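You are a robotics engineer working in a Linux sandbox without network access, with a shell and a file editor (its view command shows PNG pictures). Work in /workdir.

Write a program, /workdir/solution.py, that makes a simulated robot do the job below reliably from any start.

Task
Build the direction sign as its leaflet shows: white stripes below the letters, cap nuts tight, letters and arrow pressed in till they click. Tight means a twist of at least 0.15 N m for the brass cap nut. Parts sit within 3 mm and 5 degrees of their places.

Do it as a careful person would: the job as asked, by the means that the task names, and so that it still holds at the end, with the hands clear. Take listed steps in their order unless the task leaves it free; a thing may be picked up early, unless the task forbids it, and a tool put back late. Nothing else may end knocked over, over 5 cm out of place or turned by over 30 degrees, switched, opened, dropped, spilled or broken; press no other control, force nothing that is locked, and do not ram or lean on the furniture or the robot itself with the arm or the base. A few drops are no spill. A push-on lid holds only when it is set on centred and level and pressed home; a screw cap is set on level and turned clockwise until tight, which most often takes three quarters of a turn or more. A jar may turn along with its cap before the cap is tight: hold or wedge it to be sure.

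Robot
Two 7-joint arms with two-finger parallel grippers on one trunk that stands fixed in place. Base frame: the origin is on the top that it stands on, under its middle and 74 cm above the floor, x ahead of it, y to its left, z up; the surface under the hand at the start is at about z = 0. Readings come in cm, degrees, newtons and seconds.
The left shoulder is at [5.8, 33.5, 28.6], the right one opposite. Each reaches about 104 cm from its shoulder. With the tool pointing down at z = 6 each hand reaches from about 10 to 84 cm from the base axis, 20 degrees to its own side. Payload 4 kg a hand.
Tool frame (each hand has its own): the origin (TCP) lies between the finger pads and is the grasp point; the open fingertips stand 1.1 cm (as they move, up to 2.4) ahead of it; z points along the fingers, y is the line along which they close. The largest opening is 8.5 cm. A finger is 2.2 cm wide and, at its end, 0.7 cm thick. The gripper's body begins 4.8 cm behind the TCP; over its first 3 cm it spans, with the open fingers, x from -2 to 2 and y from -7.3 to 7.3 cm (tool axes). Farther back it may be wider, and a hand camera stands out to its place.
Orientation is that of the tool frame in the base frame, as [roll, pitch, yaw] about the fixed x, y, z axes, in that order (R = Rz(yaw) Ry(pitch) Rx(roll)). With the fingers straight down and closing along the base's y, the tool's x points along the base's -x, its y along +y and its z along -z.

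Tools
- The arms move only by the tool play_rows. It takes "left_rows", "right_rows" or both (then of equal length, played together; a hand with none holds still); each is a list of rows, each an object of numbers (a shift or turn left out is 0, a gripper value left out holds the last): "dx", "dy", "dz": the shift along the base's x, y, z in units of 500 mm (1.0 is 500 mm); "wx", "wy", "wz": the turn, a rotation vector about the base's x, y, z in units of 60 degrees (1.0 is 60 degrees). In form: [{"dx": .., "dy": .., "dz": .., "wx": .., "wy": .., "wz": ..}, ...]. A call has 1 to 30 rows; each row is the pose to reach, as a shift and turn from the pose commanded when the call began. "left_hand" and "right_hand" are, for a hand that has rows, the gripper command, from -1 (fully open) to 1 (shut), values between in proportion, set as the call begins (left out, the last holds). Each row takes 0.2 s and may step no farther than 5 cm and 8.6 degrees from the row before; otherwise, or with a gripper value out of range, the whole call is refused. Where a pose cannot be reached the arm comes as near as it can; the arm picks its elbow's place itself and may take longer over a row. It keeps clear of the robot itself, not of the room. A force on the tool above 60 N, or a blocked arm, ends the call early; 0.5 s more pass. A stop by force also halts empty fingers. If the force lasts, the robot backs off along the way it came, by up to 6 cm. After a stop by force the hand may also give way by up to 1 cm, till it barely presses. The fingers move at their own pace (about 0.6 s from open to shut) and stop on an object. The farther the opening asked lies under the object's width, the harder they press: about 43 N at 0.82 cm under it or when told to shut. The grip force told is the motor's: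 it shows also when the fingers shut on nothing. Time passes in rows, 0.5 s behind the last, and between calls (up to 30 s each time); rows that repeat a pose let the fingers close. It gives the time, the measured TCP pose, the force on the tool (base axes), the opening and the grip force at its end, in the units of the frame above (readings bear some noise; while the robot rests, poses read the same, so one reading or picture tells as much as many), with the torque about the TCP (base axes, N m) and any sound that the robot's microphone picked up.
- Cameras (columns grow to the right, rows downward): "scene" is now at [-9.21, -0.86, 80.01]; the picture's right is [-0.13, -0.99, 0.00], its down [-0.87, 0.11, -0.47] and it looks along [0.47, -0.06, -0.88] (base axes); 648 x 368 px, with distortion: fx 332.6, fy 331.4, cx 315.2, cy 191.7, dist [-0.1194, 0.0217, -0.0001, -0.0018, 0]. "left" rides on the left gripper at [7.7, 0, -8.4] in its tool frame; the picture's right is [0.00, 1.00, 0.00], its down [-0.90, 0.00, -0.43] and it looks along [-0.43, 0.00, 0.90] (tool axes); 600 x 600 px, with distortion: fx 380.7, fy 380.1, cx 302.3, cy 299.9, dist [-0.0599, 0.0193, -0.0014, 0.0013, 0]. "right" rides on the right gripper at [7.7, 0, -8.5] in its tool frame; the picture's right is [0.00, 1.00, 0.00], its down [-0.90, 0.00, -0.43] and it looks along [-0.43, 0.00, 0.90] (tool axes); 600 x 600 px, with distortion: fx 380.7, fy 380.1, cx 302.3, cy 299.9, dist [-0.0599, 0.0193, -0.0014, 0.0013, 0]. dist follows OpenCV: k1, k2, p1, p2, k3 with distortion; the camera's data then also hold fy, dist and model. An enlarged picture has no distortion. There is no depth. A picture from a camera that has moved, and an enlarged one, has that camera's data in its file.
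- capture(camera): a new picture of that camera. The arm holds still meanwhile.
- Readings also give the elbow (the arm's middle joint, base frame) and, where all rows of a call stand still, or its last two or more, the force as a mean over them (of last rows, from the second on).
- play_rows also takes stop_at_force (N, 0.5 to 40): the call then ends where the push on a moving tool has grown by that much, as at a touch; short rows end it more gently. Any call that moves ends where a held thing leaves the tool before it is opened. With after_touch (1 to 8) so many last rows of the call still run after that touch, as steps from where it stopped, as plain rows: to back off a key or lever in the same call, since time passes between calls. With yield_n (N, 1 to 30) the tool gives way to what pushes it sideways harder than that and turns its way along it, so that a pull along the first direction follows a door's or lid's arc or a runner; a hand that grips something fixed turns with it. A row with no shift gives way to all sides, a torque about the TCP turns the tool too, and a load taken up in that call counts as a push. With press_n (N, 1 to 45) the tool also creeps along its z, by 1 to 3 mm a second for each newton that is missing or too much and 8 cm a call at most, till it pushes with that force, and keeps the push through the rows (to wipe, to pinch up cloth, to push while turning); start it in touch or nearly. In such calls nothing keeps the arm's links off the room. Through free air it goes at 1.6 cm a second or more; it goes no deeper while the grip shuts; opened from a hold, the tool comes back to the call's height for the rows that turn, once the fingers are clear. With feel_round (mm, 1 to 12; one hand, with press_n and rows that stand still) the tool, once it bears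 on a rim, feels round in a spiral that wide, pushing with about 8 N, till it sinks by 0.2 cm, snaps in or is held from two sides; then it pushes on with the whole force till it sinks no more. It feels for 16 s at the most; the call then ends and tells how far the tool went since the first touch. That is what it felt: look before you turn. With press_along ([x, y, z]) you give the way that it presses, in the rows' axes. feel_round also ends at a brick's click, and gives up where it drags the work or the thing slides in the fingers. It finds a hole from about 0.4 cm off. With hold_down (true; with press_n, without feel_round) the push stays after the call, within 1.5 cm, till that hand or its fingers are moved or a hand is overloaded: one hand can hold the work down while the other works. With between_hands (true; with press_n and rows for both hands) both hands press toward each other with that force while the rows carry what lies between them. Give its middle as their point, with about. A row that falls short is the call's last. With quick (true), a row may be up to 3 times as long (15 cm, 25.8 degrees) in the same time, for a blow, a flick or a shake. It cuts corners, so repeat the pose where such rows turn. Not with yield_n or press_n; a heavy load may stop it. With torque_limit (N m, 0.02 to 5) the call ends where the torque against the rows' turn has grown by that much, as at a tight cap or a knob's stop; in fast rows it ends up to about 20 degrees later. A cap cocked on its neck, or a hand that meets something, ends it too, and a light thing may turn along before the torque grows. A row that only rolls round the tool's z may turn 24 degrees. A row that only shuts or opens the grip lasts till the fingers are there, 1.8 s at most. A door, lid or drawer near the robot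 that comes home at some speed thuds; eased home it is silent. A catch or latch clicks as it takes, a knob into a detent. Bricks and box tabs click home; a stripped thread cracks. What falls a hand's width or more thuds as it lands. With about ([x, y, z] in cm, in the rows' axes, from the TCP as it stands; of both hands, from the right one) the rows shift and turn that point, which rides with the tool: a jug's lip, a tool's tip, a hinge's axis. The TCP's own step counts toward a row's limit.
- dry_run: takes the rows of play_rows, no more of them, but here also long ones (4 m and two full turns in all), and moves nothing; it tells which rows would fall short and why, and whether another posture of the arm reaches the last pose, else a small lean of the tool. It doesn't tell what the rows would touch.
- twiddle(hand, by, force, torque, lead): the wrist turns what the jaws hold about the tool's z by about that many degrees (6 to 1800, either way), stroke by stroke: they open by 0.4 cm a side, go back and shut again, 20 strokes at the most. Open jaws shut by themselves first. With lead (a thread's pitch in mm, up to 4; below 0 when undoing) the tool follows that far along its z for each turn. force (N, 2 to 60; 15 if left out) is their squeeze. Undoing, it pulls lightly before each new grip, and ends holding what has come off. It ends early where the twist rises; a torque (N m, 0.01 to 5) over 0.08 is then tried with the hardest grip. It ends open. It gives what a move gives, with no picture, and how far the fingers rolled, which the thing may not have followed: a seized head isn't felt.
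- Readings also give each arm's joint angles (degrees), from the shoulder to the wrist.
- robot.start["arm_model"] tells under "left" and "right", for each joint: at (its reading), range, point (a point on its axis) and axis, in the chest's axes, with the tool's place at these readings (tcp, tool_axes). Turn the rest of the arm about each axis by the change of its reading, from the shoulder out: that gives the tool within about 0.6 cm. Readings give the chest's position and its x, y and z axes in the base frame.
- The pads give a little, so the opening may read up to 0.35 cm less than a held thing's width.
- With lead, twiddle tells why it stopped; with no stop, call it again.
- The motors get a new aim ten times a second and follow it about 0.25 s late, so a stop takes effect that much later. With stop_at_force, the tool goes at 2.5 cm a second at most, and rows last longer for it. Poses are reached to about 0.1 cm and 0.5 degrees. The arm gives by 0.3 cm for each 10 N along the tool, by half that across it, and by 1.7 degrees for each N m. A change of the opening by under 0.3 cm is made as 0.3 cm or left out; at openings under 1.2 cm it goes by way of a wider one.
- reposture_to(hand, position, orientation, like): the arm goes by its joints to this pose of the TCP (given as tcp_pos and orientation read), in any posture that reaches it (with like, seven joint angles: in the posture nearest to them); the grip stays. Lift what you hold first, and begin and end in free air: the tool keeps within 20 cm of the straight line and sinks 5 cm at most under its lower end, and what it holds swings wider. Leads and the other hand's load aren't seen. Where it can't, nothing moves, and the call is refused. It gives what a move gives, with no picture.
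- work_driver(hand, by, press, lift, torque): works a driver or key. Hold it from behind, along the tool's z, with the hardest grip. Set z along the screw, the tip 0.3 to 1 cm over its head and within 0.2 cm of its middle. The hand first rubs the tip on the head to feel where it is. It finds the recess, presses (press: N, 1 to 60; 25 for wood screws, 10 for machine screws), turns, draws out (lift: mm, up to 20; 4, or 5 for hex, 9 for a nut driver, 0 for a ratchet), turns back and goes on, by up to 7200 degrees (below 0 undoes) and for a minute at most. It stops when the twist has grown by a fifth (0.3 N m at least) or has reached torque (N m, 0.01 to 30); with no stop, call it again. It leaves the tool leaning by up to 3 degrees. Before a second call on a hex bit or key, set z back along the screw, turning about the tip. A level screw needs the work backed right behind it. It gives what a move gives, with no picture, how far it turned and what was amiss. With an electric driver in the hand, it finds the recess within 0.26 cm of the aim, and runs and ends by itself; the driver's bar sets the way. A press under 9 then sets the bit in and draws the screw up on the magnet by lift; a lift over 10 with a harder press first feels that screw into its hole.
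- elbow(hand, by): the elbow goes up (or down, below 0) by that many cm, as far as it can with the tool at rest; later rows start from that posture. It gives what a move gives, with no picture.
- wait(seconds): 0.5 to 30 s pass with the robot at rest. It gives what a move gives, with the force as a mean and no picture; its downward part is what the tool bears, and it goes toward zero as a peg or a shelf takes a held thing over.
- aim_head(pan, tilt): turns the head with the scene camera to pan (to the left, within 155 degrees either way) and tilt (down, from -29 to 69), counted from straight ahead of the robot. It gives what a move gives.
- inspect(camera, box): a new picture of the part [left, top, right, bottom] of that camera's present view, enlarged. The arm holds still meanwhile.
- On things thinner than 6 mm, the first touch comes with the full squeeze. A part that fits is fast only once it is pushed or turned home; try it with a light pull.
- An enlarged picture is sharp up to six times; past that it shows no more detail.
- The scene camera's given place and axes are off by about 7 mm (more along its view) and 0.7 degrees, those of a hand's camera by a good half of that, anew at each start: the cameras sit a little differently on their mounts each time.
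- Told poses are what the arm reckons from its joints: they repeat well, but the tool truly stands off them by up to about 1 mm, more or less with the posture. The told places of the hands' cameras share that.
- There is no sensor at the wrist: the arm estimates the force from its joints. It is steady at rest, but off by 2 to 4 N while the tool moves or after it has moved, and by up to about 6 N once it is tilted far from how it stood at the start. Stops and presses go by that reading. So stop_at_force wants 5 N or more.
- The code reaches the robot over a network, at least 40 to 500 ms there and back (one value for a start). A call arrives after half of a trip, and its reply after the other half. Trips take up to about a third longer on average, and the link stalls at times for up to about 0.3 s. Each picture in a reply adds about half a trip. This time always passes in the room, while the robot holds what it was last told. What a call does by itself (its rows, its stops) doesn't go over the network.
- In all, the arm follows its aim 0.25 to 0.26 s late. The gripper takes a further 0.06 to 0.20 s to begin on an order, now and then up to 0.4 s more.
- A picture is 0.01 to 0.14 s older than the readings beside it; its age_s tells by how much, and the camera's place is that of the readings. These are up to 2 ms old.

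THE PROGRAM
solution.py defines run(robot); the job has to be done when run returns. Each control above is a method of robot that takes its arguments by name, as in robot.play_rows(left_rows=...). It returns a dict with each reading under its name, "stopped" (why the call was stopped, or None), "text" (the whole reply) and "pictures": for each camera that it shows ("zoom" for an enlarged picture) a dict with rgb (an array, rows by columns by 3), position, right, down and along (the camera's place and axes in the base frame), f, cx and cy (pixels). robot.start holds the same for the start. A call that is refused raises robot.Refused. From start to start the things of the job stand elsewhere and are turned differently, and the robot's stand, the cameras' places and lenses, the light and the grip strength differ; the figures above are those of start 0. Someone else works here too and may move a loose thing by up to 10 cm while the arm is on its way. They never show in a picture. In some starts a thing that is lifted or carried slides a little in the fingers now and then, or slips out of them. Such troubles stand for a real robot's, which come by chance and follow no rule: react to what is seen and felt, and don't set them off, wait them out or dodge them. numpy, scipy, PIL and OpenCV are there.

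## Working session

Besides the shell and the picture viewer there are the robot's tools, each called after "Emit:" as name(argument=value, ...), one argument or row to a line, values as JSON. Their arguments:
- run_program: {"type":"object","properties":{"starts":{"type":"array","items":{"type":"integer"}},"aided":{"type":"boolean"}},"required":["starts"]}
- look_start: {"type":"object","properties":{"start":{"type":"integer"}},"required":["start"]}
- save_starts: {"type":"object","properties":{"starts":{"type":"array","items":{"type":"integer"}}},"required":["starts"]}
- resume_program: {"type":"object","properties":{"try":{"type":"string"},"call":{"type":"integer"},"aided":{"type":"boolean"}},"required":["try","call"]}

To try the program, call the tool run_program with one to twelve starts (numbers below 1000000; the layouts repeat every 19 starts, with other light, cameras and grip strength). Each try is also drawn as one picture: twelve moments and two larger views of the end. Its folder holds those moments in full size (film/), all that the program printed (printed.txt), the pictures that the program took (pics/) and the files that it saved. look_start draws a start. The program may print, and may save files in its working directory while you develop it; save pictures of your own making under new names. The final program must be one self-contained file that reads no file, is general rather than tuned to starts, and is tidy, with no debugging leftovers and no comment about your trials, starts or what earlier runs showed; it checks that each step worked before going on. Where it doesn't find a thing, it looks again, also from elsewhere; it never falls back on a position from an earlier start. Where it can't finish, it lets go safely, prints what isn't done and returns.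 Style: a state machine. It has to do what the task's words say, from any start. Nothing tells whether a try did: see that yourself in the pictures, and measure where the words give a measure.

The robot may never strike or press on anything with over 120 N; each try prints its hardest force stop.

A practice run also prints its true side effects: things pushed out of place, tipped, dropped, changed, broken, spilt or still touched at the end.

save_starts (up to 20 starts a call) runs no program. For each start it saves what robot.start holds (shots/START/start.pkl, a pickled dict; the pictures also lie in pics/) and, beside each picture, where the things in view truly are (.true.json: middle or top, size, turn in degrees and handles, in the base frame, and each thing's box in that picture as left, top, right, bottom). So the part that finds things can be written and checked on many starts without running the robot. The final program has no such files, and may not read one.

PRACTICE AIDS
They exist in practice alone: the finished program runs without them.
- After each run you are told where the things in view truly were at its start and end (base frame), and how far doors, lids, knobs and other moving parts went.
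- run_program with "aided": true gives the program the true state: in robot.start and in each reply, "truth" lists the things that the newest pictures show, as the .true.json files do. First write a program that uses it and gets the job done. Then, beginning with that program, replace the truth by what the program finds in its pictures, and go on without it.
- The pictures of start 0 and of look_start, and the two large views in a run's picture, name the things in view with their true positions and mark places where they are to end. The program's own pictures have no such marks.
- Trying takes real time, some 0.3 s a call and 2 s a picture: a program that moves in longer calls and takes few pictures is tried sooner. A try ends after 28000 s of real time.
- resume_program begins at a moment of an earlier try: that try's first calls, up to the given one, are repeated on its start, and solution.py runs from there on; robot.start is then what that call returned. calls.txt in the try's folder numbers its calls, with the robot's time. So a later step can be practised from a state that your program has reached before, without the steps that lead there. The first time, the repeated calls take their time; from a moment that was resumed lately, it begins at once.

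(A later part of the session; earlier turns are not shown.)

```bash
cd /workdir && cat src/80_job.py | sed -n 420,540p; cat src/55_grasps.py
```

```text
        if body.play(hand, subdivide(body.aims[hand], [tool]) + rolled):
            raise Trouble("the hand was stopped at the nut")
        DEBUG("roll", way * len(angles) * ROLL_STEP, body.posture(hand).round(), (body.tool(hand) - tool)[:3, 3].round(2), body.force(hand), body.reading[hand + "_ft_torque"][2], level=2)
        return len(angles) * ROLL_STEP

    def tighten(self):
        """Turns the nut with the hardest grip until a further full turn no longer lowers it."""
        body, hand = self.body, self.hand
        wanted, before = self.to_turn, math.inf
        body.grip(hand, NUT_WIDTH + FINGER_PLAY, 1)
        self.roll(-1)
        for _ in range(6):
            while wanted > 0:
                if abs(body.grip(hand, 0, 1) - NUT_WIDTH) > 0.4:
                    raise Trouble("the nut is not between the fingers")
                turned = self.roll(1, max(wanted, 2 * ROLL_STEP))
                if turned < 2 * ROLL_STEP:
                    raise Trouble("there is no room to turn the nut")
                wanted -= turned
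                body.grip(hand, NUT_WIDTH + FINGER_PLAY, 1)
                self.roll(-1)
            height = self.watcher.seated(hand, "nut", self.seat)
            if height is None:
                raise Trouble("the nut is not on its stud")
            if before - height < NUT_PITCH / 2 and height < 0.25:
                self.fast = True
                return self.release
            wanted, before = 360, height
        raise Trouble("the nut does not come tight")

    # ---- letters

    def press(self):
        """Presses a letter home with the shut fingertips, between its pins."""
        body, pins = self.body, np.array(LETTERS[self.part.kind][2])
        frame = self.bench.plate.frame @ self.seat
        top = apply(frame, (*pins.mean(axis=0), LETTER_THICKNESS)) + finger_reach(0) * UP
        line = heading(frame) + math.degrees(math.atan2(*(pins[1] - pins[0])[::-1]))
        solid = self.part.shape.prisms[0].across(pins.mean(axis=0)) < 0.1       # else the fingertips have to span the hollow
        yaws = [yaw_of(body.tool(self.hand))] * bool(solid) + [line, line + 180]
        options = []
        for hand, yaw in itertools.product(HANDS, yaws):
            tool = pointing_down(top, yaw)
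            _, cost = body.reach(hand, [shift(z=2) @ tool, shift(z=-2) @ tool], opening=0)
            away = np.linalg.norm(twist_between(body.tool(hand), tool)[3:]) / 60 + 3 * (hand != self.hand)
            options.append((cost + away, hand, tool))
        _, hand, tool = min(options, key=lambda option: option[0])
        self.hand = hand
        body.travel(hand, shift(z=2) @ tool, [tool], 0)
        body.trim(hand, shift(z=2) @ tool, 0.1)
        body.line(hand, tool, step=0.3, stop_at_force=8)
        DEBUG("touch", (body.tool(hand) - tool)[:3, 3].round(3), body.force(hand))
        if (body.tool(hand) - tool)[2, 3] > 0.6:
            raise Trouble("something lies over the letter")
        body.play(hand, [body.aims[hand]] * 12, press_n=PRESS_FORCE)
        if not body.clicks and self.efforts > 1:
            body.line(hand, shift(z=-0.22) @ body.aims[hand], step=0.05)
        DEBUG("pressed", (body.tool(hand) - tool)[:3, 3].round(3), body.force(hand), body.clicks)
        body.move(hand, shift(z=1) @ tool, step=1)
        body.move(hand, shift(z=HOVER - 1) @ tool, opening=5)
        return self.check

    # ---- when a step has not worked, and the end

    def recover(self):
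        """Gets the hand clear, and goes on from what is known."""
        body, hand, part = self.body, self.hand, self.part
        if self.held is not None:
            body.grip(hand, 0, 2)
            if self.holding():
                return self.put_back
            self.hold(None)
            part.frame = shift(*body.tool(hand)[:2, 3])
            self.placed = self.seat is not None and distance(part.frame, self.bench.plate.frame @ self.seat) < 6
            body.rise(hand)
            if not self.placed:
                self.watcher.find_again(part, hand, yaw_of(body.tool(hand)))
        elif body.raised(hand, body.tool(hand))[2, 3] > body.tool(hand)[2, 3] + 0.1:
            self.let_go()
        if self.troubles > MOST_TROUBLES:
            return self.finish
        if part is not None:
            part.failures += 1
        return self.check if self.placed else self.choose if self.ready else self.set_up

    def put_back(self):
        """Returns the part to where it was taken from; if that has failed, sets it down on the spot."""
        self.efforts += 1
        self.part.failures += 1
        if self.efforts > 2:
            return self.set_down(shift(z=-apply(self.body.tool(self.hand) @ self.held, self.part.shape.corners)[:, 2].min()) @ self.body.tool(self.hand))
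        tool = self.transfer.start @ self.transfer.grasp.tool
        self.body.travel(self.hand, self.body.raised(self.hand, tool), [tool])
        return self.set_down(tool)

    def review(self):
        """Looks over the whole sign; a nut or letter that does not show in its place is checked from close by."""
        if self.bench.built:
            self.hand, picture = self.watcher.find_sign(self.hand)
            for part in self.bench.built:
                key = part.frame.tobytes()
                if part.kind in (*LETTERS, "nut") and key not in self.reviewed and not self.watcher.shows_built(picture, part):
                    self.reviewed.add(key)
                    self.bench.built.remove(part)
                    self.begin(part)
                    self.seat, self.placed, self.fast, self.efforts, self.body.clicks = part.frame, True, True, 1, 1
                    return self.check
        return self.finish

    def finish(self):
        for hand in HANDS:
            self.body.park(hand)
        return None


def run(robot):
    DEBUG; robot = DebugRobot(robot)
    DEBUG; return DEBUG_RUN(robot, None if DEBUG_RESUME else Job(robot))
    job = Job(robot)
    job.run(job.set_up)

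# ---------------------------------------------------------------- choosing a grasp

FINGER_PLAY = 0.8           # the fingers open this much wider than the part
FINGER_MARGIN = 0.12        # and keep this far from other things
HOVER = 4.0                 # the hand comes in from this far
MOST_TILT = 51.0
FIRST_STROKE = 135          # a nut is turned by so much before it is let go for the first time
DETOUR = 3.0                # what it costs to put a part down on the way
SWEEP = 7.0                 # a part that cannot be taken where it lies is pushed so far
DEPTHS = np.arange(-2.5, 0.95, 0.05)
OFFSETS = np.arange(-2, 3) * 0.275
# Middle, width, direction and cost of the pinches; the dear ones hold a letter by its corners.
LETTER_PINCHES = {
    "E": [((0, 0), 4.2, 0, 0), ((0, 1.2), 3.0, 90, 1), ((0, -1.2), 3.0, 90, 1)],
    "X": [((0, 0), 4.2, 0, 0), ((0, 2.0), 3.4, 90, 3), ((0, -2.0), 3.4, 90, 3)],
    "T": [((0, 0), 4.2, 0, 0), ((0, -0.5), 0.9, 90, 1), ((0, 1.65), 3.2, 90, 1.5)],
    "W": [((0, 0), 4.2, 0, 0), ((0, 2.0), 5.2, 90, 3)],
    "C": [((0.3, 0), 4.2, 0, 0), ((0, 1.25), 3.2, 90, 2), ((0, -1.25), 3.2, 90, 2)],
    "arrow": [((-1.2, 0), 1.2, 0, 0), ((0, 0), 5.2, 90, 2), ((0.3, 0), 3.8, 0, 3)]}


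class Pinch:
    """Two opposite faces of a part that the fingers can hold, from the given angles round their normal."""

    def __init__(self, shape, origin, width, angles, rotation=np.eye(4), offsets=(0,), cost=0.0, margin=FINGER_MARGIN):
        self.frame = shift(*origin) @ rotation @ spin(y=180)
        self.width, self.angles, self.offsets, self.cost, self.margin = width, angles, offsets, cost, margin
        x, z = (values.ravel() for values in np.meshgrid(np.arange(-2.45, 2.5, 0.1), np.arange(-1.45, 1.5, 0.1)))
        self.faces = [np.c_[x, z][shape.gap(apply(self.frame, np.c_[x, np.full(len(x), side * (width / 2 - 0.08)), z])) < 0.01]
                      for side in (-1, 1)]
        points = apply(inverse(self.frame), shape.edges[:, :3])
        self.in_the_way = points[np.abs(points[:, 1]) > width / 2 + 0.15][:, ::2]
        self.best = max(self.area(0, offset, DEPTHS[-1]) for offset in offsets)

    def area(self, angle, offset, depth):
        """How much of the smaller face the pads cover; nothing, if they do not press against each other
        or would meet the part elsewhere."""
        cosine, sine = math.cos(math.radians(angle)), math.sin(math.radians(angle))

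        def under_pads(points, margin=0.0):
            return points[(np.abs(points @ (cosine, -sine) - offset) < FINGER_WIDTH / 2 + margin) & (points @ (sine, cosine) < depth + margin)]

        if len(under_pads(self.in_the_way, 0.05)):
            return 0
        covered = [np.sort(under_pads(face)[:, 0]) for face in self.faces]
        count = min(map(len, covered))
        opposite = count and max(x[len(x) // 7] for x in covered) <= min(x[-1 - len(x) // 7] for x in covered)
        return count if opposite else 0

    def depths(self, frame, angle, gap):
        """For each of the offsets, how far past the faces' middle the fingertips may go."""
        x = np.unique(np.add.outer(self.offsets, np.linspace(-0.5, 0.5, 9) * FINGER_WIDTH).round(3))
        outer = FINGER_PLAY / 2 + FINGER_THICKNESS + 0.25 * np.maximum(-DEPTHS, 0)
        y = np.array([-1, 1])[:, None, None] * (self.width / 2 + np.array([0, 0.5, 1])[:, None] * outer)
        points = np.stack(np.broadcast_arrays(x[:, None, None], y.reshape(6, -1), DEPTHS), axis=-1)
        blocked = (gap(apply(frame @ self.frame @ spin(y=angle), points)) < self.margin).any(axis=1)
        limits = np.where(blocked.any(axis=1), DEPTHS[blocked.argmax(axis=1)] - 0.05, DEPTHS[-1])
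        return {offset: limits[np.abs(x - offset) < FINGER_WIDTH / 2 + 0.01].min() for offset in self.offsets}


class Grasp:
    def __init__(self, pinch, angle, offset, depth, flipped):
        self.pinch, self.angle, self.offset, self.depth, self.flipped = pinch, angle, offset, depth, flipped
        self.width = pinch.width
        self.tool = (pinch.frame @ spin(y=angle) @ shift(x=offset, z=depth - finger_reach(pinch.width))
                     @ spin(z=180 * flipped))
        self.quality = min(1.0, pinch.area(angle, offset, depth) / pinch.best)


def pinches_of(kind):
    shape = SHAPES[kind]
    slight, any_way = (0, 12, -12, 24, -24), (0, 15, -15, 30, -30, 45, -45, 90, -90, 135, -135, 180)
    steep = (62, -62) + any_way[5:]
    if kind == "barrel":
        return [Pinch(shape, (0, 0, 0.9), 1.88, any_way[:7] + (62, 90), offsets=OFFSETS),
                Pinch(shape, (0, 0, 0.9), BARREL_HEIGHT, (0,), spin(x=90), OFFSETS, cost=1.0)]
    if kind == "nut":
        return [Pinch(shape, (0, 0, 0.6), NUT_WIDTH, any_way + (62, 118), offsets=OFFSETS)]
    if kind == "I":
        return [Pinch(shape, (0, 0, 0.6), 4.2, any_way + (40, -40, 50, -50), offsets=np.arange(-4, 5) * 0.1375, margin=0.0),
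                Pinch(shape, (0, 0, 0.6), 1.2, slight + steep, spin(z=90), cost=1.0),
                Pinch(shape, (0, 0, 0.6), 1.2, (0, 180), spin(y=90) @ spin(z=90), cost=1.0)]
    if kind in LETTERS:
        return [Pinch(shape, (*middle, 0.6), width, slight + steep, spin(z=yaw), 1.5 * OFFSETS, cost)
                for middle, width, yaw, cost in LETTER_PINCHES[kind]]
    return [Pinch(shape, (along, 0, 0.3), 5.8, slight, cost=abs(along) / 3, margin=0.0) for along in (0, 3, -3, 6, -6)]


PINCHES = {kind: pinches_of(kind) for kind in (*LETTERS, *ROW_ACROSS, *ROUND)}


class Transfer:
    """One hand takes a part from one pose to another; the poses are the ones that the grasp refers to."""

    def __init__(self, hand, grasp, start, goal, cost):
        self.hand, self.grasp, self.start, self.goal, self.cost = hand, grasp, start, goal, cost


class Planner:
    """Finds transfers for a part. What it works out for one pose is kept for the next search."""

    def __init__(self, body, bench, part, hidden):
        self.body, self.bench, self.part = body, bench, part
        self.hidden = hidden        # points of the table that no picture has shown
        self.known = {}

    def gap(self, points):
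        return self.bench.gap(points, self.part)

    def remembered(self, key, work_out):
            self.known[key] = work_out()

    def hand_fits(self, hand, tool, opening, roll):
        """The arm's posture at a tool pose and its cost, if the hand is clear of the things there
        and can roll on by so much."""
        if self.body.arms[hand].span(tool) is None:
            return None, math.inf
        spheres = hand_spheres(opening)
        gaps = self.gap(apply(tool, spheres[:, :3])) - spheres[:, 3]
        if gaps.min() < 0.2:
            return None, math.inf
        poses = [tool @ shift(z=-HOVER), shift(z=HOVER + 2) @ tool] + [tool @ spin(z=angle) for angle in range(0, roll + 1, 27)]
        posture, cost = self.body.reach(hand, poses, opening=opening)
        return posture, cost + max(0.0, 1.5 - gaps.min())

    def options(self, frames, pinch, angle):
        """The poses in which a pinch can be had from an angle, with the tool's tilt and the depths."""
        found = []
        for frame in frames:
            tilt = angle_between((frame @ pinch.frame @ spin(y=angle))[:3, 2], -UP)
            if tilt < MOST_TILT:
                key = (frame.round(3).tobytes(), id(pinch), angle)
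                found.append((frame, tilt, self.remembered(key, lambda: pinch.depths(frame, angle, self.gap)), key))
        return found

    def transfer(self, starts, goals, straight=False, leeway=0.0, limit=math.inf, least=0.25):
        """The best transfer between any of the poses that costs less than the limit. The fingers may
        go so much leeway deeper than there is room for at the goal."""
        best = None
        ways = [(pinch.cost + abs(angle) / 60, pinch, angle) for pinch in PINCHES[self.part.kind]
                for angle in pinch.angles if not (straight and angle)]
        for base, pinch, angle in sorted(ways, key=lambda way: way[0]):
            if base >= limit:
                break
            picks = self.options(starts, pinch, angle)
            places = self.options(goals, pinch, angle) if any(pinch.area(angle, *depth) >= least * pinch.best for pick in picks for depth in pick[2].items()) else []
            pairs = []
            for pick in picks:
                for place in places:
                    depths = [(offset, round(min(pick[2][offset], place[2][offset] + leeway), 2)) for offset in pinch.offsets]
                    grasps = [self.remembered((id(pinch), angle, *depth), lambda: [Grasp(pinch, angle, *depth, flipped) for flipped in (0, 1)])
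                              for depth in depths if not (straight and depth[0])]
                    both = max(grasps, key=lambda pair: pair[0].quality - 0.1 * abs(pair[0].offset))
                    if both[0].quality >= least:
                        cost = base + 6 * (1 - both[0].quality) ** 2 + (pick[1] + place[1]) / 40
                        pairs += [(cost, grasp, pick, place) for grasp in both]
            for cost, grasp, pick, place in sorted(pairs, key=lambda pair: pair[0]):
                if cost >= limit:
                    break
                for hand in HANDS:
                    ends = []
                    for (frame, _, _, key), roll in ((pick, 0), (place, FIRST_STROKE * straight)):
                        ends.append(self.remembered((hand, grasp.flipped, key), lambda: self.hand_fits(
                            hand, frame @ grasp.tool, grasp.width + FINGER_PLAY, roll)))
                        if ends[-1][0] is None:
                            break
                    else:
                        total = cost + ends[0][1] + ends[1][1] + np.abs(ends[0][0] - ends[1][0]).max() / 300
                        if total < limit:
                            best, limit = Transfer(hand, grasp, pick[0], place[0], total), total
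        return best

    def resting_poses(self, spot, rests):
        """For each way to put the part down at a spot, the poses that a grasp may refer to."""
        for rest in rests:
            for yaw in range(0, 360, 30) if self.part.kind not in ROUND or abs(rest[2, 2]) < 0.5 else (0,):
                frame = pose(spot) @ spin(z=yaw) @ rest
                if self.gap(apply(shift(z=0.3) @ frame, self.part.shape.edges[:, :3])).min() > 0.25:
                    yield equivalents(self.part.kind, frame)

    def free_spots(self):
        """Places on the table with room round them, the ones that both hands reach best first."""
        x, y = (values.ravel() for values in np.meshgrid(np.arange(14, 58, 2.0), np.arange(-50, 51, 2.0)))
        spots = np.c_[x, y, np.zeros(len(x))]
        ring = np.pad(circle(1, corners=12), ((0, 0), (0, 1)))
        radius = min(self.part.shape.radius, 3.2) + 1.8
        round_about = spots[:, None] + np.concatenate([ring * radius, ring * radius / 2, [(0, 0, 0)]]) + (0, 0, 0.7)
        free = (self.gap(round_about).min(axis=1) > 0.69) & (self.body.room.gap(spots + (0, 0, 12)) > 6)
        free &= self.body.room.on_table(spots, 8)
        free &= (np.linalg.norm(spots[:, None, :2] - self.hidden[:, :2], axis=2) > 3).all(axis=1)
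        awkward = sum(np.abs(np.linalg.norm(spots[:, :2] - arm.shoulder[:2], axis=1) - 45) ** 2 for arm in self.body.arms.values())
        chosen = []
        for spot in spots[free][np.argsort(awkward[free])]:
            if all(np.linalg.norm(spot - other) > 7 for other in chosen):
                chosen.append(spot)
        return chosen[:14]

    def by_way_of_table(self, starts, goals, straight, leeway, limit):
        """The first of two transfers that get the part to its goal by way of a spot on the table."""
        best, rest = None, resting(self.part.shape, (1, 0, 0) if self.part.kind == "I" else -UP)
        for spot in self.free_spots():
            for between in self.resting_poses(spot, [rest]):
                second = self.transfer(between, goals, straight, leeway, limit)
                first = second and self.transfer(starts, between, limit=limit - second.cost, least=0.15)
                if first:
                    best, limit = first, first.cost + second.cost
                    best.cost = limit
            if best:
                break
        return best

    def turn_up(self, starts):
        """A transfer to the table that brings a part that has fallen over nearer to upright: to a stable pose,
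        else to one from which it topples the right way."""
        usual, leaning, rare = LYING[self.part.kind]
        toppling = [resting(self.part.shape, (*side, -0.09)) for side in circle(1, corners=4)]
        tilt = angle_between(starts[0][:3, 2], UP)
        for rests, spot in itertools.product((usual[:1] + rare, leaning + toppling), self.free_spots()[:3]):
            rests = [rest for rest in rests if 45 < tilt - angle_between(rest[:3, 2], UP) < 100]
            best = self.transfer(starts, sum(self.resting_poses(spot, rests), []), least=0.15)
            if best:
                return best
        return None

    def aside(self, starts):
        """A transfer that takes the part, as it lies, to where there is more room."""
        rest = resting(self.part.shape, -starts[0][2, :3])
        for spot in [spot for spot in self.free_spots() if np.linalg.norm(spot - self.part.middle) > 5][:3]:
            best = self.transfer(starts, sum(self.resting_poses(spot, [rest]), []), least=0.15)
            if best:
                return best
        return None

    def sweep(self):
        """A hand and the poses through which its shut fingers push the part toward the open table.
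        A letter that stands on edge is pushed over onto its pins, a barrel or nut so that it does not roll.
        A slat is dragged by its top."""
        part, spots = self.part, np.array(self.free_spots() or [(35, 0, 0)])
        points = apply(part.frame, part.shape.edges[:, :3])
        slat, standing = part.kind in ROW_ACROSS, on_edge(part.kind, part.frame)
        level = part.middle[2] + 0.1 if slat else points[:, 2].min() + (0.6 * np.ptp(points[:, 2]) if standing else 0.4)
        finger = np.concatenate([prism.edges[:, :3] for prism in SHAPES["finger"].prisms[:2]])
        tips = np.concatenate([finger, finger * (1, -1, 1)]) + (0, 0, finger_reach(0))
        spheres, options, firm = hand_spheres(0), [], copy.copy(self.bench)
        firm.loose = [other for other in firm.loose if other.kind in ROW_ACROSS]
        room = min(0.1, firm.gap(points + 0.3 * UP, part).min() - 0.1)
        for way in np.pad(circle(1, corners=16), ((0, 0), (0, 1))) @ spin(z=-heading(part.frame) * slat)[:3, :3]:
            swept = points + 0.3 * UP + np.linspace(1, SWEEP, 7)[:, None, None] * way
            if firm.gap(swept, part).min() > room and self.body.room.on_table(swept, 2).all():
                facing = way @ part.frame[:3, 2]
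                left = (np.linalg.norm(spots - part.middle - SWEEP * way, axis=1).min() + 200 * (self.gap(swept).min() < 0.1)
                        + 60 * standing * facing - 8 * (part.kind in ROUND) * abs(facing))
                options += [(left + 2 * lean.any() + (yaw % 180 == 0), way, lean, math.degrees(math.atan2(way[1], way[0])) + yaw)
                            for lean in np.r_[[(0, 0)], circle(22, corners=8)] for yaw in range(0, 360, 90)]
        for _, way, lean, yaw in sorted(options, key=lambda option: option[0]):
            tool = spin(*lean) @ pointing_down((0, 0, 0), yaw)
            tool = pose(part.middle * (1, 1, 0) - tool[:3, 2] * (1, 1, 0) * finger_reach(0)) @ tool
            tool = shift(z=level - apply(tool, tips)[:, 2].min()) @ tool
            backs = np.arange(0, part.shape.radius + 4, 0.2)
            gaps = part.shape.gap(apply(inverse(part.frame), apply(tool, tips) - backs[:, None, None] * way)).min(axis=1)
            back = 0 if slat else backs[gaps < 0.4].max(initial=0) + 0.2
            path = [pose(way * (along - back)) @ tool for along in np.linspace(0, SWEEP + 0.6, 6)]
            path = [path[0] @ shift(z=-HOVER)] + path
            if all(self.gap(apply(step, tips)).min() > 0.15 and (self.gap(apply(step, spheres[:, :3])) - spheres[:, 3]).min() > 0.2 for step in path):
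                cost, hand = min((self.body.reach(hand, path, opening=0)[1], hand) for hand in HANDS)
                if cost < math.inf:
                    return hand, path
        raise Trouble(f"the {part.kind} can be neither taken nor pushed from where it lies")

    def plan(self, goals, straight=False, leeway=0.0):
        """The next transfer, or None if the part cannot be taken as it lies, and whether it ends at one of the goals."""
        kind = self.part.kind
        starts = equivalents(kind, self.part.frame)
        if kind in KIT and kind not in ("barrel", "I") and self.part.frame[2, 2] < 0.5:
            return self.turn_up(starts) or self.aside(starts), False
        goals = [frame for goal in goals for frame in equivalents(kind, goal)]
        direct = self.transfer(starts, goals, straight, leeway)
        if direct is None and self.transfer(starts, starts, least=0.2) is None:
            return None, False
        if direct is None or direct.cost > DETOUR + 3:
            detour = self.by_way_of_table(starts, goals, straight, leeway, direct.cost - DETOUR if direct else math.inf)
            if detour:
                return detour, False
        return (direct, True) if direct else (self.aside(starts), False)
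```

```bash
cd /workdir && ls L V 2>/dev/null; W=200 ./L 024_start34 395 735 'plan|TROUBLE|state|sweep|gripped|CRASH' | head -80
```

```text
bash: ./L: No such file or directory
```

```bash
cd /workdir && W=200 dev/L 024_start34 385 735 | grep -vE 'play_rows|capture|inspect|reposture' | head -70
```

```text
[385 683s] refined nut [ 28.355 -15.476 2.206] [ 0.07 0. -0.04 -0.02 -4.67 -179.94] [0.9 0.86] [-46. -19. -87. -78. -54. -69. -21. -2. -78. -59. -39. -92. -44. -77. -6.] 0 14 tilt 90
[385 683s] plan nut [ 28.4 -15.5 2.2] left by way of [36. -4. 0.] 0 cost 4.3 grasp 2.19 45 0.55 0.1 0.61
[385 683s] == take nut left cpu 98
[388 688s] refined nut [ 28.35 -15.469 2.223] [-0. 0.01 0.01 -0.04 1.83 0. ] [0.9 0.88] [-44. -42. -62. -76. -46. -67. -25. -18. -73. -59. -41. -59. -18. -52. 13.] 0 14 tilt 88
[391 694s] gripped 2.21 40.0 [-0.7 -1.5 0.9] [-0.037 -0.008 -0.023 -0.125 0.22 -0.049]
[392 695s] == put_down nut left cpu 101
[396 701s] in hand nut [-0.037 0.017 -0.639 0.032 -8.034 0.002] 0.92 opening 2.21
[400 707s] == choose nut left cpu 101
[400 707s] plan nut [36. -4. 0.5] right final [ 32.3 -13.9 3.6] 0 cost 0.2 grasp 2.19 0 0.0 0.4 0.83
[400 707s] == look nut right cpu 104
[405 719s] seen right ('nut', [36.2, -3.8, 0.6], 0.95)
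[405 719s] plan nut [36.2 -3.8 0.6] left final [ 32.3 -13.9 3.6] 0 cost 0.2 grasp 2.19 0 0.0 0.45 0.83
[405 719s] == take nut left cpu 107
[409 733s] refined nut [36.177 -3.828 0.812] [ 0.04 -0.01 0.23 -0.45 0.08 -0. ] [1. 0.85] [ 35. -53. -60. -61. -47. -69. -63. -72. -72. -52. -31. -58. -58. 4. 45.] 0 14 tilt 0
[412 739s] gripped 2.16 39.4 [-0.8 0.2 -0.2] [-0.012 0.018 0.014 -0.122 0.129 0.056]
[413 740s] == aim nut left cpu 109
[415 742s] in hand nut [ 0.055 0.005 -0.135 0.003 0.506 -0. ] 0.9 opening 2.16
[416 742s] plate [ 35.009 -26.561 -0.025] -97.76 [-0.059 -0.085 -0.025 0.018 -0.043 0.258] 0.57 0.47
[419 745s] in hand nut [ 0.012 0.001 -0.014 0.005 -0.054 -0. ] 0.92 opening 2.16
[420 745s] plate [ 35.007 -26.556 -0.004] -97.74 [-0.005 -0.003 0.02 0.094 -0.133 0.021] 0.54 0.47
[420 745s] seat stud [-0.004 -0.015 0. 0. -0. -0.002] 0.6
[420 745s] == insert nut left cpu 111
[421 747s] over the seat [ 0.012 0.007 0.002 0.191 -0.057 -0.055] [ 0.1 -0.2 -0.6]
[422 748s] inserted nut height 0.728 [0.3 0.5 0.9] [ 0.012 0.007 -0. 0.192 -0.057 0.046]
[422 748s] == start_thread nut left cpu 111
[423 753s] == tighten nut left cpu 111
[462 849s] seated nut [ 0.022 -0.046 0.083 -0.002 0.163 0.001] 0.91 [ 35.035 -26.461 -0.003] -97.94
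[471 870s] seated nut [ 0.023 -0.026 0.088 0.018 0.151 -0.015] 0.92 [ 35.011 -26.477 -0.003] -98.01
[471 870s] == release nut left cpu 112
[472 872s] == check nut left cpu 112
[473 872s] seated nut [ 0.021 -0.027 0.125 -0.016 0.095 0.006] 0.91 [ 35.003 -26.486 -0.003] -98.06
[473 872s] == choose nut left cpu 112
[477 886s] seen right
[480 889s] seen right ('nut', [14.4, -58.7, 0.6], 0.74) ('nut', [19.6, -58.1, 0.6], 0.83)
[480 889s] plan nut [ 19.6 -58.1 0.6] right final [ 41.2 -15. 3.6] 0 cost 1.2 grasp 2.19 0 0.0 0.45 0.83
[480 889s] == look nut right cpu 114
[482 894s] seen right ('nut', [14.3, -58.6, 0.6], 0.74) ('nut', [19.5, -58.1, 0.6], 0.87)
[482 894s] plan nut [ 19.5 -58.1 0.6] right final [ 41.2 -15. 3.6] 0 cost 1.3 grasp 2.19 0 0.0 0.45 0.83
[482 894s] == take nut right cpu 115
[484 897s] refined nut [ 19.517 -58.105 0.572] [ 0.01 0.01 -0.01 0.08 -0.24 0. ] [0.99 0.98] [ 67. -17. -10. -23. -46. -40. -37. -41. -30. -48. -40. -15. -17. 52. 76.] 0 14 tilt 0
[487 902s] gripped 2.21 39.8 [-1.1 0. 0.2] [-0.028 -0.026 0.025 -0.247 -0.136 -0.293]
[488 904s] == aim nut right cpu 117
[491 910s] in hand nut [-0.023 -0.05 0.023 0.07 -0.377 -0.001] 0.97 opening 2.21
[492 910s] plate [ 35.013 -26.362 -0.112] -97.94 [-0.124 -0.008 -0.109 0.138 0.234 0.123] 0.67 0.67
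[495 913s] in hand nut [-0.002 -0.003 -0.01 0.088 -0.453 -0. ] 0.96 opening 2.21
[496 913s] plate [ 35.018 -26.367 -0.094] -97.94 [ 0.004 0.006 0.019 0.13 0.088 -0.006] 0.67 0.69
[496 913s] seat stud [ 0.024 0.038 -0. -0. 0. 0.001] 0.73
[496 913s] == insert nut right cpu 119
[497 914s] over the seat [ 0.008 -0.014 -0.013 0.033 0.171 -0.095] [-1.6 0.4 0.7]
[498 916s] inserted nut height 0.633 [-0.7 0.1 0.5] [ 0.002 0.036 -0. 0.033 0.171 -0.095]
[498 916s] == start_thread nut right cpu 119
[499 921s] == tighten nut right cpu 119
[538 1016s] seated nut [ 0.016 0.024 0.046 -0.099 -0.001 -0.003] 0.93 [ 35.035 -26.339 -0.094] -97.92
[547 1034s] seated nut [ 0.017 0.023 0.051 -0.104 0.013 0.007] 0.95 [ 35.034 -26.349 -0.095] -97.92
[547 1034s] == release nut right cpu 120
[548 1036s] == check nut right cpu 120
[549 1036s] seated nut [ 0.019 0.028 0.045 -0.082 0.017 -0.003] 0.89 [ 35.015 -26.376 -0.095] -97.93
[549 1036s] == choose nut right cpu 120
[549 1036s] plan nut [ 14.3 -58.6 0.6] right by way of [36. -4. 0.] 0 cost 1.7 grasp 2.19 15 0.55 0.3 0.76
[549 1036s] == look nut right cpu 127
[552 1050s] seen right ('nut', [14.4, -58.7, 0.6], 0.71)
[552 1050s] plan nut [ 14.4 -58.7 0.6] right by way of [36. -4. 0.] 0 cost 1.7 grasp 2.19 15 0.55 0.3 0.76
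[552 1050s] == take nut right cpu 133
[554 1058s] refined nut [ 14.354 -58.671 0.57 ] [-0.02 -0.01 -0.02 -0.05 -0.37 0. ] [0.97 0.96] [ 52. -39. -56. -37. -29. -32. -14. -40. -58. -46. -22. -33. -23. 46. 71.] 0 14 tilt 0
[557 1064s] gripped 2.21 39.3 [-0.9 -1.2 0.7] [-0.021 0.028 0.034 -0.021 -0.226 0.272]
[558 1065s] == put_down nut right cpu 135
[562 1071s] in hand nut [ 0.021 -0.034 0.145 0.185 -0.365 0.004] 0.97 opening 2.21
[566 1077s] == choose nut right cpu 136
[566 1077s] plan nut [36. -4. 0.7] left by way of [44. -4. 0.] 0 cost 0.2 grasp 2.19 0 0.0 0.45 0.83
[566 1077s] == look nut left cpu 142
```

```bash
cd /workdir && cat src/75_watching.py src/62_small.py
```

```text
# ---------------------------------------------------------------- looking at the work

IN_SEAT = (0.06, 0.06, 0.005, 0.02, 0.02, 0.2)         # the play of a part in its seat
PIN_CONTRAST = 0.02


def lies_on_face(kind, frame, picture):
    """Whether a picture shows pins on the upper side of a flat letter at a pose; None if it cannot tell."""
    if kind not in LETTERS or kind == "I" or abs(frame[2, 2]) < 0.7:
        return None
    frame = frame if frame[2, 2] < 0 else turned_over(kind, frame)
    disc = np.concatenate([circle(radius, corners=16) for radius in (0.08, 0.16, 0.24, 0.32)])
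    plane, contrasts = np.c_[disc, np.ones(len(disc))], []
    for pin in LETTERS[kind][2]:
        points = apply(frame, np.c_[disc + pin, np.zeros(len(disc))])
        if picture.shows(points).all():
            blur = max(0.5, 0.03 * picture.scale(points[0]))
            light = np.log(picture.sample(picture.project(points)[None], blur)[0].mean(axis=1) + 8)
            contrasts.append(np.std(light - plane @ np.linalg.lstsq(plane, light, rcond=None)[0]))
    return min(contrasts) > PIN_CONTRAST if contrasts else None


class Watcher:
    """Finds single parts and the sign exactly, with the hand cameras."""

    def __init__(self, eyes):
        self.eyes, self.body, self.bench = eyes, eyes.body, eyes.bench

    def view_from_above(self, point, away, hand, yaw):
        """Brings a camera over a point, that of the given hand if it can; returns the hand."""
        for hand in (hand, HANDS[hand == "left"]):
            if self.eyes.hand_view(hand, point, away, yaw + np.array([0, 30, -30, 60, -60, 90, -90, 135, -135, 180]), (20, 5, 35, -15)):
                return hand
        raise Trouble("no camera gets a view of the place")

    def find_again(self, part, hand, yaw):
        """Looks at a loose part and its neighbours anew; returns the part, or None, and the picture."""
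        self.bench.loose = [other for other in self.bench.loose if other is not part]
        slat = part.kind in ROW_ACROSS
        for away, radius, round_by in ((42, 32, 0), (46, 32, 60)) if slat else ((24, 9, 0), (36, 17, 45)):
            hand = self.view_from_above(part.middle, away, hand, yaw + round_by)
            picture = self.body.view_of(hand, part.middle, radius)
            if slat:
                self.eyes.set_slats(picture, part.middle[:2] - radius, part.middle[:2] + radius)
            else:
                self.eyes.update(picture, part.middle, radius, expected=part)
            found = [other for other in self.bench.of_kind(part.kind) if np.linalg.norm(other.middle - part.middle) < radius]
            if found:
                again = min(found, key=lambda other: np.linalg.norm(other.middle - part.middle))
                again.failures = part.failures
                if self.bench.seat_of(again) is not None and lies_on_face(part.kind, again.frame, picture):
                    again.frame = turned_over(part.kind, again.frame)
                return again, picture
        return None, None

    def refine(self, hand, part, frame, earlier):
        """The pose of a loose part from an earlier picture and a new one, or None if it has moved."""
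        shape, cover = part.shape, self.bench.things(part)
        pictures = [earlier, self.body.view_of(hand, part.middle, shape.radius + 1.2)]
        freedom = (0.5, 0.5, 0.2, 1, 1, 0.1) if part.kind in ROUND else (0.5, 0.5, 0.1, 0.3, 0.3, 2)
        stable = []
        if part.kind in LETTERS:
            freedom, stable = (0.5, 0.5, 0.3, 8, 8, 8), stable_near(part.kind, frame)
        if part.kind in ROW_ACROSS:
            stable = [shift(*frame[:2, 3], level) @ spin(z=heading(frame)) for level in (0, REST_TOP) if abs(frame[2, 3] - level) < 0.6]
        over = [place for way in look_alikes(part.kind, frame) for place in resting_places(part, way, earlier.eye, self.bench)]
        stable, over = ([fit_lying(shape, guess, pictures, COARSE_TO_FINE, cover, 0.3)[0] for guess in ways] for ways in (stable, over))
        ways = stable + over + [fit(shape, guess, pictures, freedom, COARSE_TO_FINE[1:], cover)[0] for guess in [frame] + stable]
        merits = np.array([merit(shape, way, pictures, cover) for way in ways])
        merits[:len(stable)] += 0.08 * np.abs(merits[:len(stable)])
        merits[len(stable):len(stable + over)] -= 10
        on_face = lies_on_face(part.kind, ways[merits.argmax()], pictures[1])
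        if on_face is not None:
            merits -= [1000 * ((way[2, 2] < 0) != on_face) for way in ways]
        found = ways[merits.argmax()]
        shares = [support(shape, found, [picture], cover, reach) for picture, reach in zip(pictures, (0.1, 0.03))]
        if shares[1] < 0.6:
            closer, share = fit_lying(shape, found, pictures[1:], COARSE_TO_FINE[1:], cover)
            if share > 0.7 and distance(closer, found) < 0.5:
                found, shares = closer, [share]
        DEBUG("refined", part.kind, apply(found, shape.middle), twist_between(frame, found).round(2), np.round(shares, 2), merits.round(), len(stable), len(over), "tilt", round(angle_between(found[:3, 2], UP)))
        DEBUG_PIC("refine", pictures[1], [(shape, found)], cover)
        return found if min(shares) > 0.45 else None

    def in_hand(self, hand, part, held, picture):
        """How a part lies in the fingers, in the tool frame, or None. It may have slid or swung between them."""
        tool, shape = self.body.tool(hand), part.shape
        pinched = np.abs(held[1, :3]) > 0.7
        freedom = np.r_[np.where(pinched, 0.05, 0.5), np.where(pinched, 6, 0.5)]
        found, share = fit(shape, tool @ held, [picture], freedom, COARSE_TO_FINE[2:])
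        if share < 0.8 or distance(found, tool @ held) > 0.05:
            best = merit(shape, found, [picture])
            best += 0.08 * abs(best)
            pivot = shift(z=finger_reach(self.body.opening(hand)) - 0.5)
            for x, z, angle in itertools.product((0, -0.45, 0.45), (0, 0.35, 0.7, -0.35), (0, -12, 12)):
                guess = tool @ shift(x, 0, z) @ pivot @ spin(y=angle) @ inverse(pivot) @ held
                other = fit(shape, guess, [picture], freedom, COARSE_TO_FINE[1:])
                worth = merit(shape, other[0], [picture])
                if worth > best:
                    (found, share), best = other, worth
        DEBUG("in hand", part.kind, twist_between(tool @ held, found).round(3), round(share, 2), "opening", self.body.opening(hand))
        DEBUG_PIC("hand", picture, [(shape, found)])
        return inverse(tool) @ found if share > 0.5 else None

    def locate_sign(self, pictures, reaches=COARSE_TO_FINE):
        """Fits the plate with what is built on it to the pictures; tells whether they bear that out."""
        bench, sign = self.bench, self.bench.whole_sign()
        cover = [(part.shape, part.frame) for part in bench.fixtures + bench.loose]
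        guess = shift(*bench.plate.frame[:2, 3]) @ spin(z=heading(bench.plate.frame))
        frame, share = fit(sign, guess, pictures, LEVEL, reaches, cover)
        firm = firm_support(sign, frame, pictures, cover)
        DEBUG("plate", frame[:3, 3], round(heading(frame), 2), twist_between(bench.plate.frame, frame).round(3), round(share, 2), round(firm, 2))
        DEBUG_PIC("plate", pictures[-1], [(sign, frame)], cover)
        if firm > 0.35:
            bench.plate.frame = frame
        return firm > 0.35

    def find_sign(self, hand):
        """Finds the sign from above; if it has been moved, from the head first. Returns the hand that looked."""
        for _ in range(2):
            hand = self.view_from_above(self.bench.plate.middle, 34, hand, yaw_of(self.body.tool(hand)))
            picture = self.body.picture(hand)
            if self.locate_sign([picture], (0.8, 0.6, 0.4) + COARSE_TO_FINE):
                return hand, picture
            self.eyes.find_plate()
        raise Trouble("the sign does not look as it should")

    def locate_seat(self, kind, seat, pictures):
        """The pose of a seat, from the stud or the slat that forms it."""
        goal = self.bench.plate.frame @ seat
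        if kind in ROW_ACROSS:
            return goal
        name, base = ("stud", shift(*seat[:2, 3])) if kind in ROUND else (LETTERS[kind][0], seats(LETTERS[kind][0])[0])
        cover = [(part.shape, part.frame) for part in self.bench.fitted() if part.kind != name]
        guess = self.bench.plate.frame @ base
        found, share = fit(SHAPES[name], guess, pictures, IN_SEAT, COARSE_TO_FINE[3:], cover)
        DEBUG("seat", name, twist_between(guess, found).round(3), round(share, 2))
        DEBUG_PIC("seat", pictures[-1], [(SHAPES[name], found)], cover)
        return found @ inverse(guess) @ goal

    def seated(self, hand, kind, seat):
        """How high a part stands above its seat, or None if the hand camera does not show it in place."""
        bench, shape = self.bench, SHAPES[kind]
        frame = bench.plate.frame @ seat
        picture = self.body.view_of(hand, apply(frame, shape.middle), shape.radius + 3)
        sign, cover = bench.whole_sign(), [(shape, frame), (shape, frame @ shift(z=0.5))]
        plate, share = fit(sign, bench.plate.frame, [picture], (0.2, 0.2, 0.005, 0.01, 0.01, 0.2), cover=cover)
        if share > 0.35:
            bench.plate.frame = plate
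        frame = bench.plate.frame @ seat
        tilt, cover = 3 if kind in LETTERS else 0.3, [(sign, bench.plate.frame)]
        fits = [fit(shape, frame @ shift(z=height), [picture], (0.03, 0.03, 0.5, tilt, tilt, 0.5), COARSE_TO_FINE[1:], cover)
                for height in (0, 0.3, 0.6)]
        found, share = max(fits, key=lambda way: merit(shape, way[0], [picture], cover))
        off = inverse(frame) @ found
        DEBUG("seated", kind, twist_between(frame, found).round(3), round(share, 2), bench.plate.frame[:3, 3], round(heading(bench.plate.frame), 2))
        DEBUG_PIC("seated", picture, [(shape, found), (sign, bench.plate.frame)], cover)
        return off[2, 3] if share > 0.5 and in_place(kind, off) and not lies_on_face(kind, found, picture) else None

    def shows_built(self, picture, part):
        """Whether a picture of the whole sign bears out a part that has been built in."""
        frame = self.bench.plate.frame @ part.frame
        cover = [(other.shape, other.frame) for other in self.bench.fitted() if distance(other.frame, frame) > 0.1]
        found, share = fit(part.shape, frame, [picture], (0.05, 0.05, 0.02, 0.3, 0.3, 0.5), COARSE_TO_FINE[2:], cover)
        DEBUG("review", part.kind, twist_between(frame, found).round(2), round(share, 2))
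        return share > 0.5 and distance(found, frame) < 0.25

# ---------------------------------------------------------------- finding the small parts

def resting_places(part, frame, eye, bench):
    """The poses along the line of sight in which a part rests on the table, on a thing or with its pins in a thing."""
    ray = unit(apply(frame, part.shape.middle) - eye)
    points = apply(frame, part.shape.edges[:, :3])
    steps = -points[:, 2].min() / ray[2] - np.arange(0, 7, 0.1)
    gaps = bench.gap(points + steps[:, None, None] * ray, part, 0.5)
    rests = [steps[0]] * bool(gaps[0].min() > -0.45)
    upright = part.kind in LETTERS and frame[2, 2] > 0.99
    for bearing in (gaps, gaps[:, :len(part.shape.prisms[0].edges)])[:1 + upright]:
        touching = np.flatnonzero(bearing[:-1].min(axis=1) < 0)
        if len(touching) and (touching[-1] > 3 or not rests):
            rests.append(steps[touching[-1]] - 0.05)
    return [pose(ray * step) @ frame for step in rests]


def stable_near(kind, frame):
    """The stable poses, with the middle in the same place, that a part's pose is not far from."""
    middle, poses = apply(frame, SHAPES[kind].middle), []
    for way in LYING[kind][0] + LYING[kind][2]:
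        up = frame[:3, :3] @ way[2, :3]
        if angle_between(up, UP) < 35:
            poses.append(pose(middle) @ spin(*unit(np.cross(up, UP)) * angle_between(up, UP)) @ pose(-middle) @ frame)
    return poses


class Spotter:
    """Looks for small parts in one picture."""

    def __init__(self, picture, bench, room, low, high):
        self.picture, self.bench = picture, bench
        self.plan = plan = Plan(picture, low, high, 1.0, 8)
        self.open = plan.visible & room.on_table(plan.cells, -2)
        outside = plan.refined(picture.inside(picture.project(plan.coarse), 4)) < 0.6
        self.border = cv2.dilate(outside.astype(np.uint8), np.ones((7, 7)), borderValue=1) > 0
        table = table_cells(plan, room)
        if table.sum() < 200:
            self.open[:] = False
            table = ~self.open
        colours = plan.unlike(table)
        dark = ~plan.clear_of([(part.shape, part.frame) for part in bench.loose if part.kind in ROW_ACROSS] + bench.sign()[:1], 0.3)
        white = likeness("white", *colours) * np.where(dark, ramp(colours[2], -0.35, -0.1), 1)
        brass = cv2.morphologyEx(likeness("nut", *colours), cv2.MORPH_CLOSE, np.ones((9, 9)))
        self.evidence = {"white": white.astype(np.float32), "brass": brass.astype(np.float32)}
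        for part in bench.loose + bench.fitted() + bench.studs():
            if part.kind in ROW_ACROSS:
                self.explain(SHAPES["stripe"], part.frame)
            else:
                self.explain(part.shape, part.frame)

    def outline(self, shape, frame, top=False):
        """The cells that a part covers, or its upper faces alone, as a small mask and the place of its corner."""
        points = shape.skin[shape.gap(shape.skin + 0.2 * frame[2, :3]) > 0.03] if top else shape.skin
        pixels = np.round(self.plan.pixels(apply(frame, points))).astype(int)
        corner = pixels.min(axis=0) - 1
        mask = np.zeros(pixels.max(axis=0)[::-1] - corner[::-1] + 2, np.uint8)
        mask[pixels[:, 1] - corner[1], pixels[:, 0] - corner[0]] = 1
        return cv2.morphologyEx(mask, cv2.MORPH_CLOSE, np.ones((3, 3)), borderValue=0), corner

    def cells(self, shape, frame, top=False):
        mask, corner = self.outline(shape, frame, top)
        return cv2.warpAffine(mask, np.float32([(1, 0, corner[0]), (0, 1, corner[1])]), self.open.shape[::-1])

    def explain(self, shape, frame):
        covered = cv2.dilate(self.cells(shape, frame), np.ones((7, 7))) > 0
        for evidence in self.evidence.values():
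            evidence[covered] = np.minimum(evidence[covered], 0.45)

    def blobs(self):
        """Middles and colours of the patches that nothing explains and that show as a whole, the largest first."""
        found = []
        for colour, evidence in self.evidence.items():
            mask = cv2.morphologyEx((evidence > 0.5).astype(np.uint8), cv2.MORPH_OPEN, np.ones((4, 4)))
            count, labels, stats, middles = cv2.connectedComponentsWithStats(mask)
            for k in range(1, count):
                area = stats[k, cv2.CC_STAT_AREA] / self.plan.scale ** 2
                if 1.2 < area < 70 and self.open[labels == k].mean() > 0.6 and not self.border[labels == k].any():
                    found.append((area, colour, stats[k, :4], self.plan.places(middles[k])))
        return sorted(found, key=lambda blob: -blob[0])

    def guesses(self, kinds, colour, box, middle, rarity):
        """Poses whose outlines match a patch, the best first."""
        left, top = np.maximum(box[:2] - 14, 0)
        window = 2 * self.evidence[colour][top:box[1] + box[3] + 14, left:box[0] + box[2] + 14] - 1
        window = cv2.copyMakeBorder(window, *[24] * 4, cv2.BORDER_CONSTANT, value=-1)
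        found = []
        for kind in kinds:
            for way in LYING[kind][rarity]:
                for yaw in (0,) if kind in ROUND and not rarity else range(0, 360, 12):
                    frame = pose(middle * (1, 1, 0)) @ spin(z=yaw) @ way
                    mask, corner = self.outline(SHAPES[kind], frame, on_edge(kind, frame))
                    if mask.shape[0] <= window.shape[0] and mask.shape[1] <= window.shape[1]:
                        _, score, _, pixel = cv2.minMaxLoc(cv2.matchTemplate(window, mask.astype(np.float32), cv2.TM_CCORR))
                        moved = (np.array(pixel) + (left - 24, top - 24) - corner) / self.plan.scale
                        found.append((score, kind, shift(*moved) @ frame))
        chosen = []
        for score, kind, frame in sorted(found, key=lambda guess: -guess[0]):
            alike = [other for name, other in chosen if name == kind]
            if len(alike) < (3, 3, 5)[rarity] and not any(np.linalg.norm(twist_between(other, same)[3:]) < 30
                                          for other in alike for same in equivalents(kind, frame)):
                chosen.append((kind, frame))
                if len(chosen) == (5, 5, 10)[rarity]:
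                    break
        return chosen

    def judged(self, kind, frame, patch, leaning, weight):
        """A part fitted to the picture; its worth tells how well it explains a patch, from 0 to 1."""
        part, (area, colour) = Part(kind, frame, 0.0), patch[:2]
        reaches, eye = (0.2, 0.13, 0.08, 0.05, 0.03), self.picture.eye
        fits = [fit(part.shape, guess, [self.picture], (1, 1, 0.3, 15, 15, 30), reaches) if leaning
                else fit_lying(part.shape, guess, [self.picture], reaches) for guess in resting_places(part, frame, eye, self.bench)]
        frame, edges = max(fits, key=lambda way: way[1] - 0.03 * apply(way[0], part.shape.middle)[2], default=(frame, 0))
        part.frame = min(resting_places(part, frame, eye, self.bench), key=lambda place: distance(place, frame), default=frame)
        filled = self.evidence[colour][(self.cells(part.shape, frame) > 0) & self.open]
        lit = self.evidence[colour][(self.cells(part.shape, frame, on_edge(kind, frame)) > 0) & self.open]
        full = min(1.0, lit.sum() / max(len(lit), 1) / (0.9 if kind in LETTERS else 0.7))
        DEBUG("   judge", kind, part.middle.round(1), round(heading(frame)), round(angle_between(frame[:3, 2], UP)), round(edges, 2), round(full, 2), np.sum(filled > .5) / 64, level=3)
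        share = min(1.0, np.sum(filled > 0.5) / self.plan.scale ** 2 / area)
        points = apply(part.frame, part.shape.edges[:, :3])
        if leaning and share > 0.8 and not (self.bench.gap(points, part) < np.minimum(points[:, 2] - 0.01, 0.4)).any():
            weight *= 0.8       # there is nothing to lean on
        if edges > (0.3 if kind == "barrel" else 0.45) and full > 0.6:
            part.worth = weight * edges * full ** 2 * share
        return part

    def identify(self, kinds, patch, expected):
        """The part that explains a patch best, or None. Rarer ways to lie are tried only if the usual ones fit badly."""
        tried, best = [], None
        if expected and expected.kind in kinds and np.linalg.norm(expected.middle - patch[3]) < 2:
            tried.append(self.judged(expected.kind, expected.frame, patch, False, 0.95))
        for rarity, weight in enumerate((1, 0.9, 0.7)):
            for kind, frame in self.guesses(kinds, *patch[1:], rarity):
                tried.append(self.judged(kind, frame, patch, rarity == 1, weight))
                if tried[-1].worth > 0.85:
                    return tried[-1]
            best = max(tried, key=lambda part: part.worth, default=None)
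            if best and best.kind in LETTERS and rarity < 2:
                tried += [self.judged(best.kind, frame, patch, False, weight) for frame in stable_near(best.kind, best.frame)]
                tried.append(self.judged(best.kind, best.frame, patch, True, 0.9))
                best = max(tried, key=lambda part: part.worth)
            if best and best.worth > 0.55:
                break
        return best if best and best.worth > 0.22 else None

    def parts(self, kinds, expected=None):
        """The parts of these kinds that the picture shows, apart from the ones explained before."""
        found, hopeless = [], []
        while True:
            blobs = [blob for blob in self.blobs() if not any(np.array_equal(blob[2], box) for box in hopeless)]
            if not blobs:
                return found
            _, colour, box, _ = blobs[0]
            DEBUG("  blob", colour, blobs[0][3].round(1), round(blobs[0][0], 1), level=2)
            best = self.identify([kind for kind in kinds if (kind == "nut") == (colour == "brass")], blobs[0], expected)
            DEBUG("  ->", best and (best.kind, round(best.worth, 2)), level=2)
            if best:
                found.append(best)
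                self.explain(best.shape, best.frame)
            else:
                hopeless.append(box)
```

```bash
cd /workdir && W=200 dev/L 024_start34 566 800 | grep -E 'plan|TROUBLE|sweep' | head -50
```

```text
[566 1077s] plan nut [36. -4. 0.7] left by way of [44. -4. 0.] 0 cost 0.2 grasp 2.19 0 0.0 0.45 0.83
[571 1094s] plan nut [36. -4.1 0.6] left by way of [44. -4. 0.] 0 cost 0.2 grasp 2.19 0 0.0 0.45 0.83
[583 1116s] plan nut [44. -4.1 0.7] left by way of [36. -4. 0.] 0 cost 0.2 grasp 2.19 0 0.0 0.45 0.83
[586 1124s] plan nut [44. -4. 0.6] left by way of [36. -4. 0.] 0 cost 0.2 grasp 2.19 0 0.0 0.45 0.83
[598 1146s] plan nut [36. -4. 0.7] left by way of [44. -4. 0.] 0 cost 0.2 grasp 2.19 0 0.0 0.45 0.83
[601 1154s] plan nut [36.1 -4. 0.6] left by way of [44. -4. 0.] 0 cost 0.2 grasp 2.19 0 0.0 0.45 0.83
[613 1178s] plan nut [44. -4. 0.7] left by way of [36. -4. 0.] 0 cost 0.2 grasp 2.19 0 0.0 0.45 0.83
[616 1187s] plan nut [44.1 -4. 0.6] left by way of [36. -4. 0.] 0 cost 0.2 grasp 2.19 0 0.0 0.45 0.83
[628 1209s] plan nut [36. -4. 0.7] right by way of [44. -4. 0.] 0 cost 0.2 grasp 2.19 0 0.0 0.45 0.83
[633 1225s] plan nut [36.1 -3.8 0.6] right by way of [44. -4. 0.] 0 cost 0.2 grasp 2.19 0 0.0 0.45 0.83
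[645 1247s] plan nut [44. -4. 0.7] right by way of [36. -4. 0.] 0 cost 0.2 grasp 2.19 0 0.0 0.45 0.83
[648 1255s] plan nut [44.1 -3.8 0.6] left by way of [36. -4. 0.] 0 cost 0.2 grasp 2.19 0 0.0 0.45 0.83
[662 1284s] plan nut [36. -4. 0.7] left by way of [44. -4. 0.] 0 cost 0.2 grasp 2.19 0 0.0 0.45 0.83
[665 1293s] plan nut [36. -4. 0.6] left by way of [44. -4. 0.] 0 cost 0.2 grasp 2.19 0 0.0 0.45 0.83
[677 1314s] plan nut [44. -4. 0.7] left by way of [36. -4. 0.] 0 cost 0.2 grasp 2.19 0 0.0 0.45 0.83
[680 1323s] plan nut [44. -4. 0.6] left by way of [36. -4. 0.] 0 cost 0.2 grasp 2.19 0 0.0 0.45 0.83
[692 1345s] plan nut [36. -4. 0.7] left by way of [44. -4. 0.] 0 cost 0.2 grasp 2.19 0 0.0 0.45 0.83
[695 1354s] plan nut [36. -4.1 0.6] left by way of [44. -4. 0.] 0 cost 0.2 grasp 2.19 0 0.0 0.45 0.83
[707 1377s] plan nut [44.1 -4. 0.7] left by way of [36. -4. 0.] 0 cost 0.2 grasp 2.19 0 0.0 0.45 0.83
[710 1386s] plan nut [44.1 -4. 0.6] left by way of [36. -4. 0.] 0 cost 0.2 grasp 2.19 0 0.0 0.45 0.83
```

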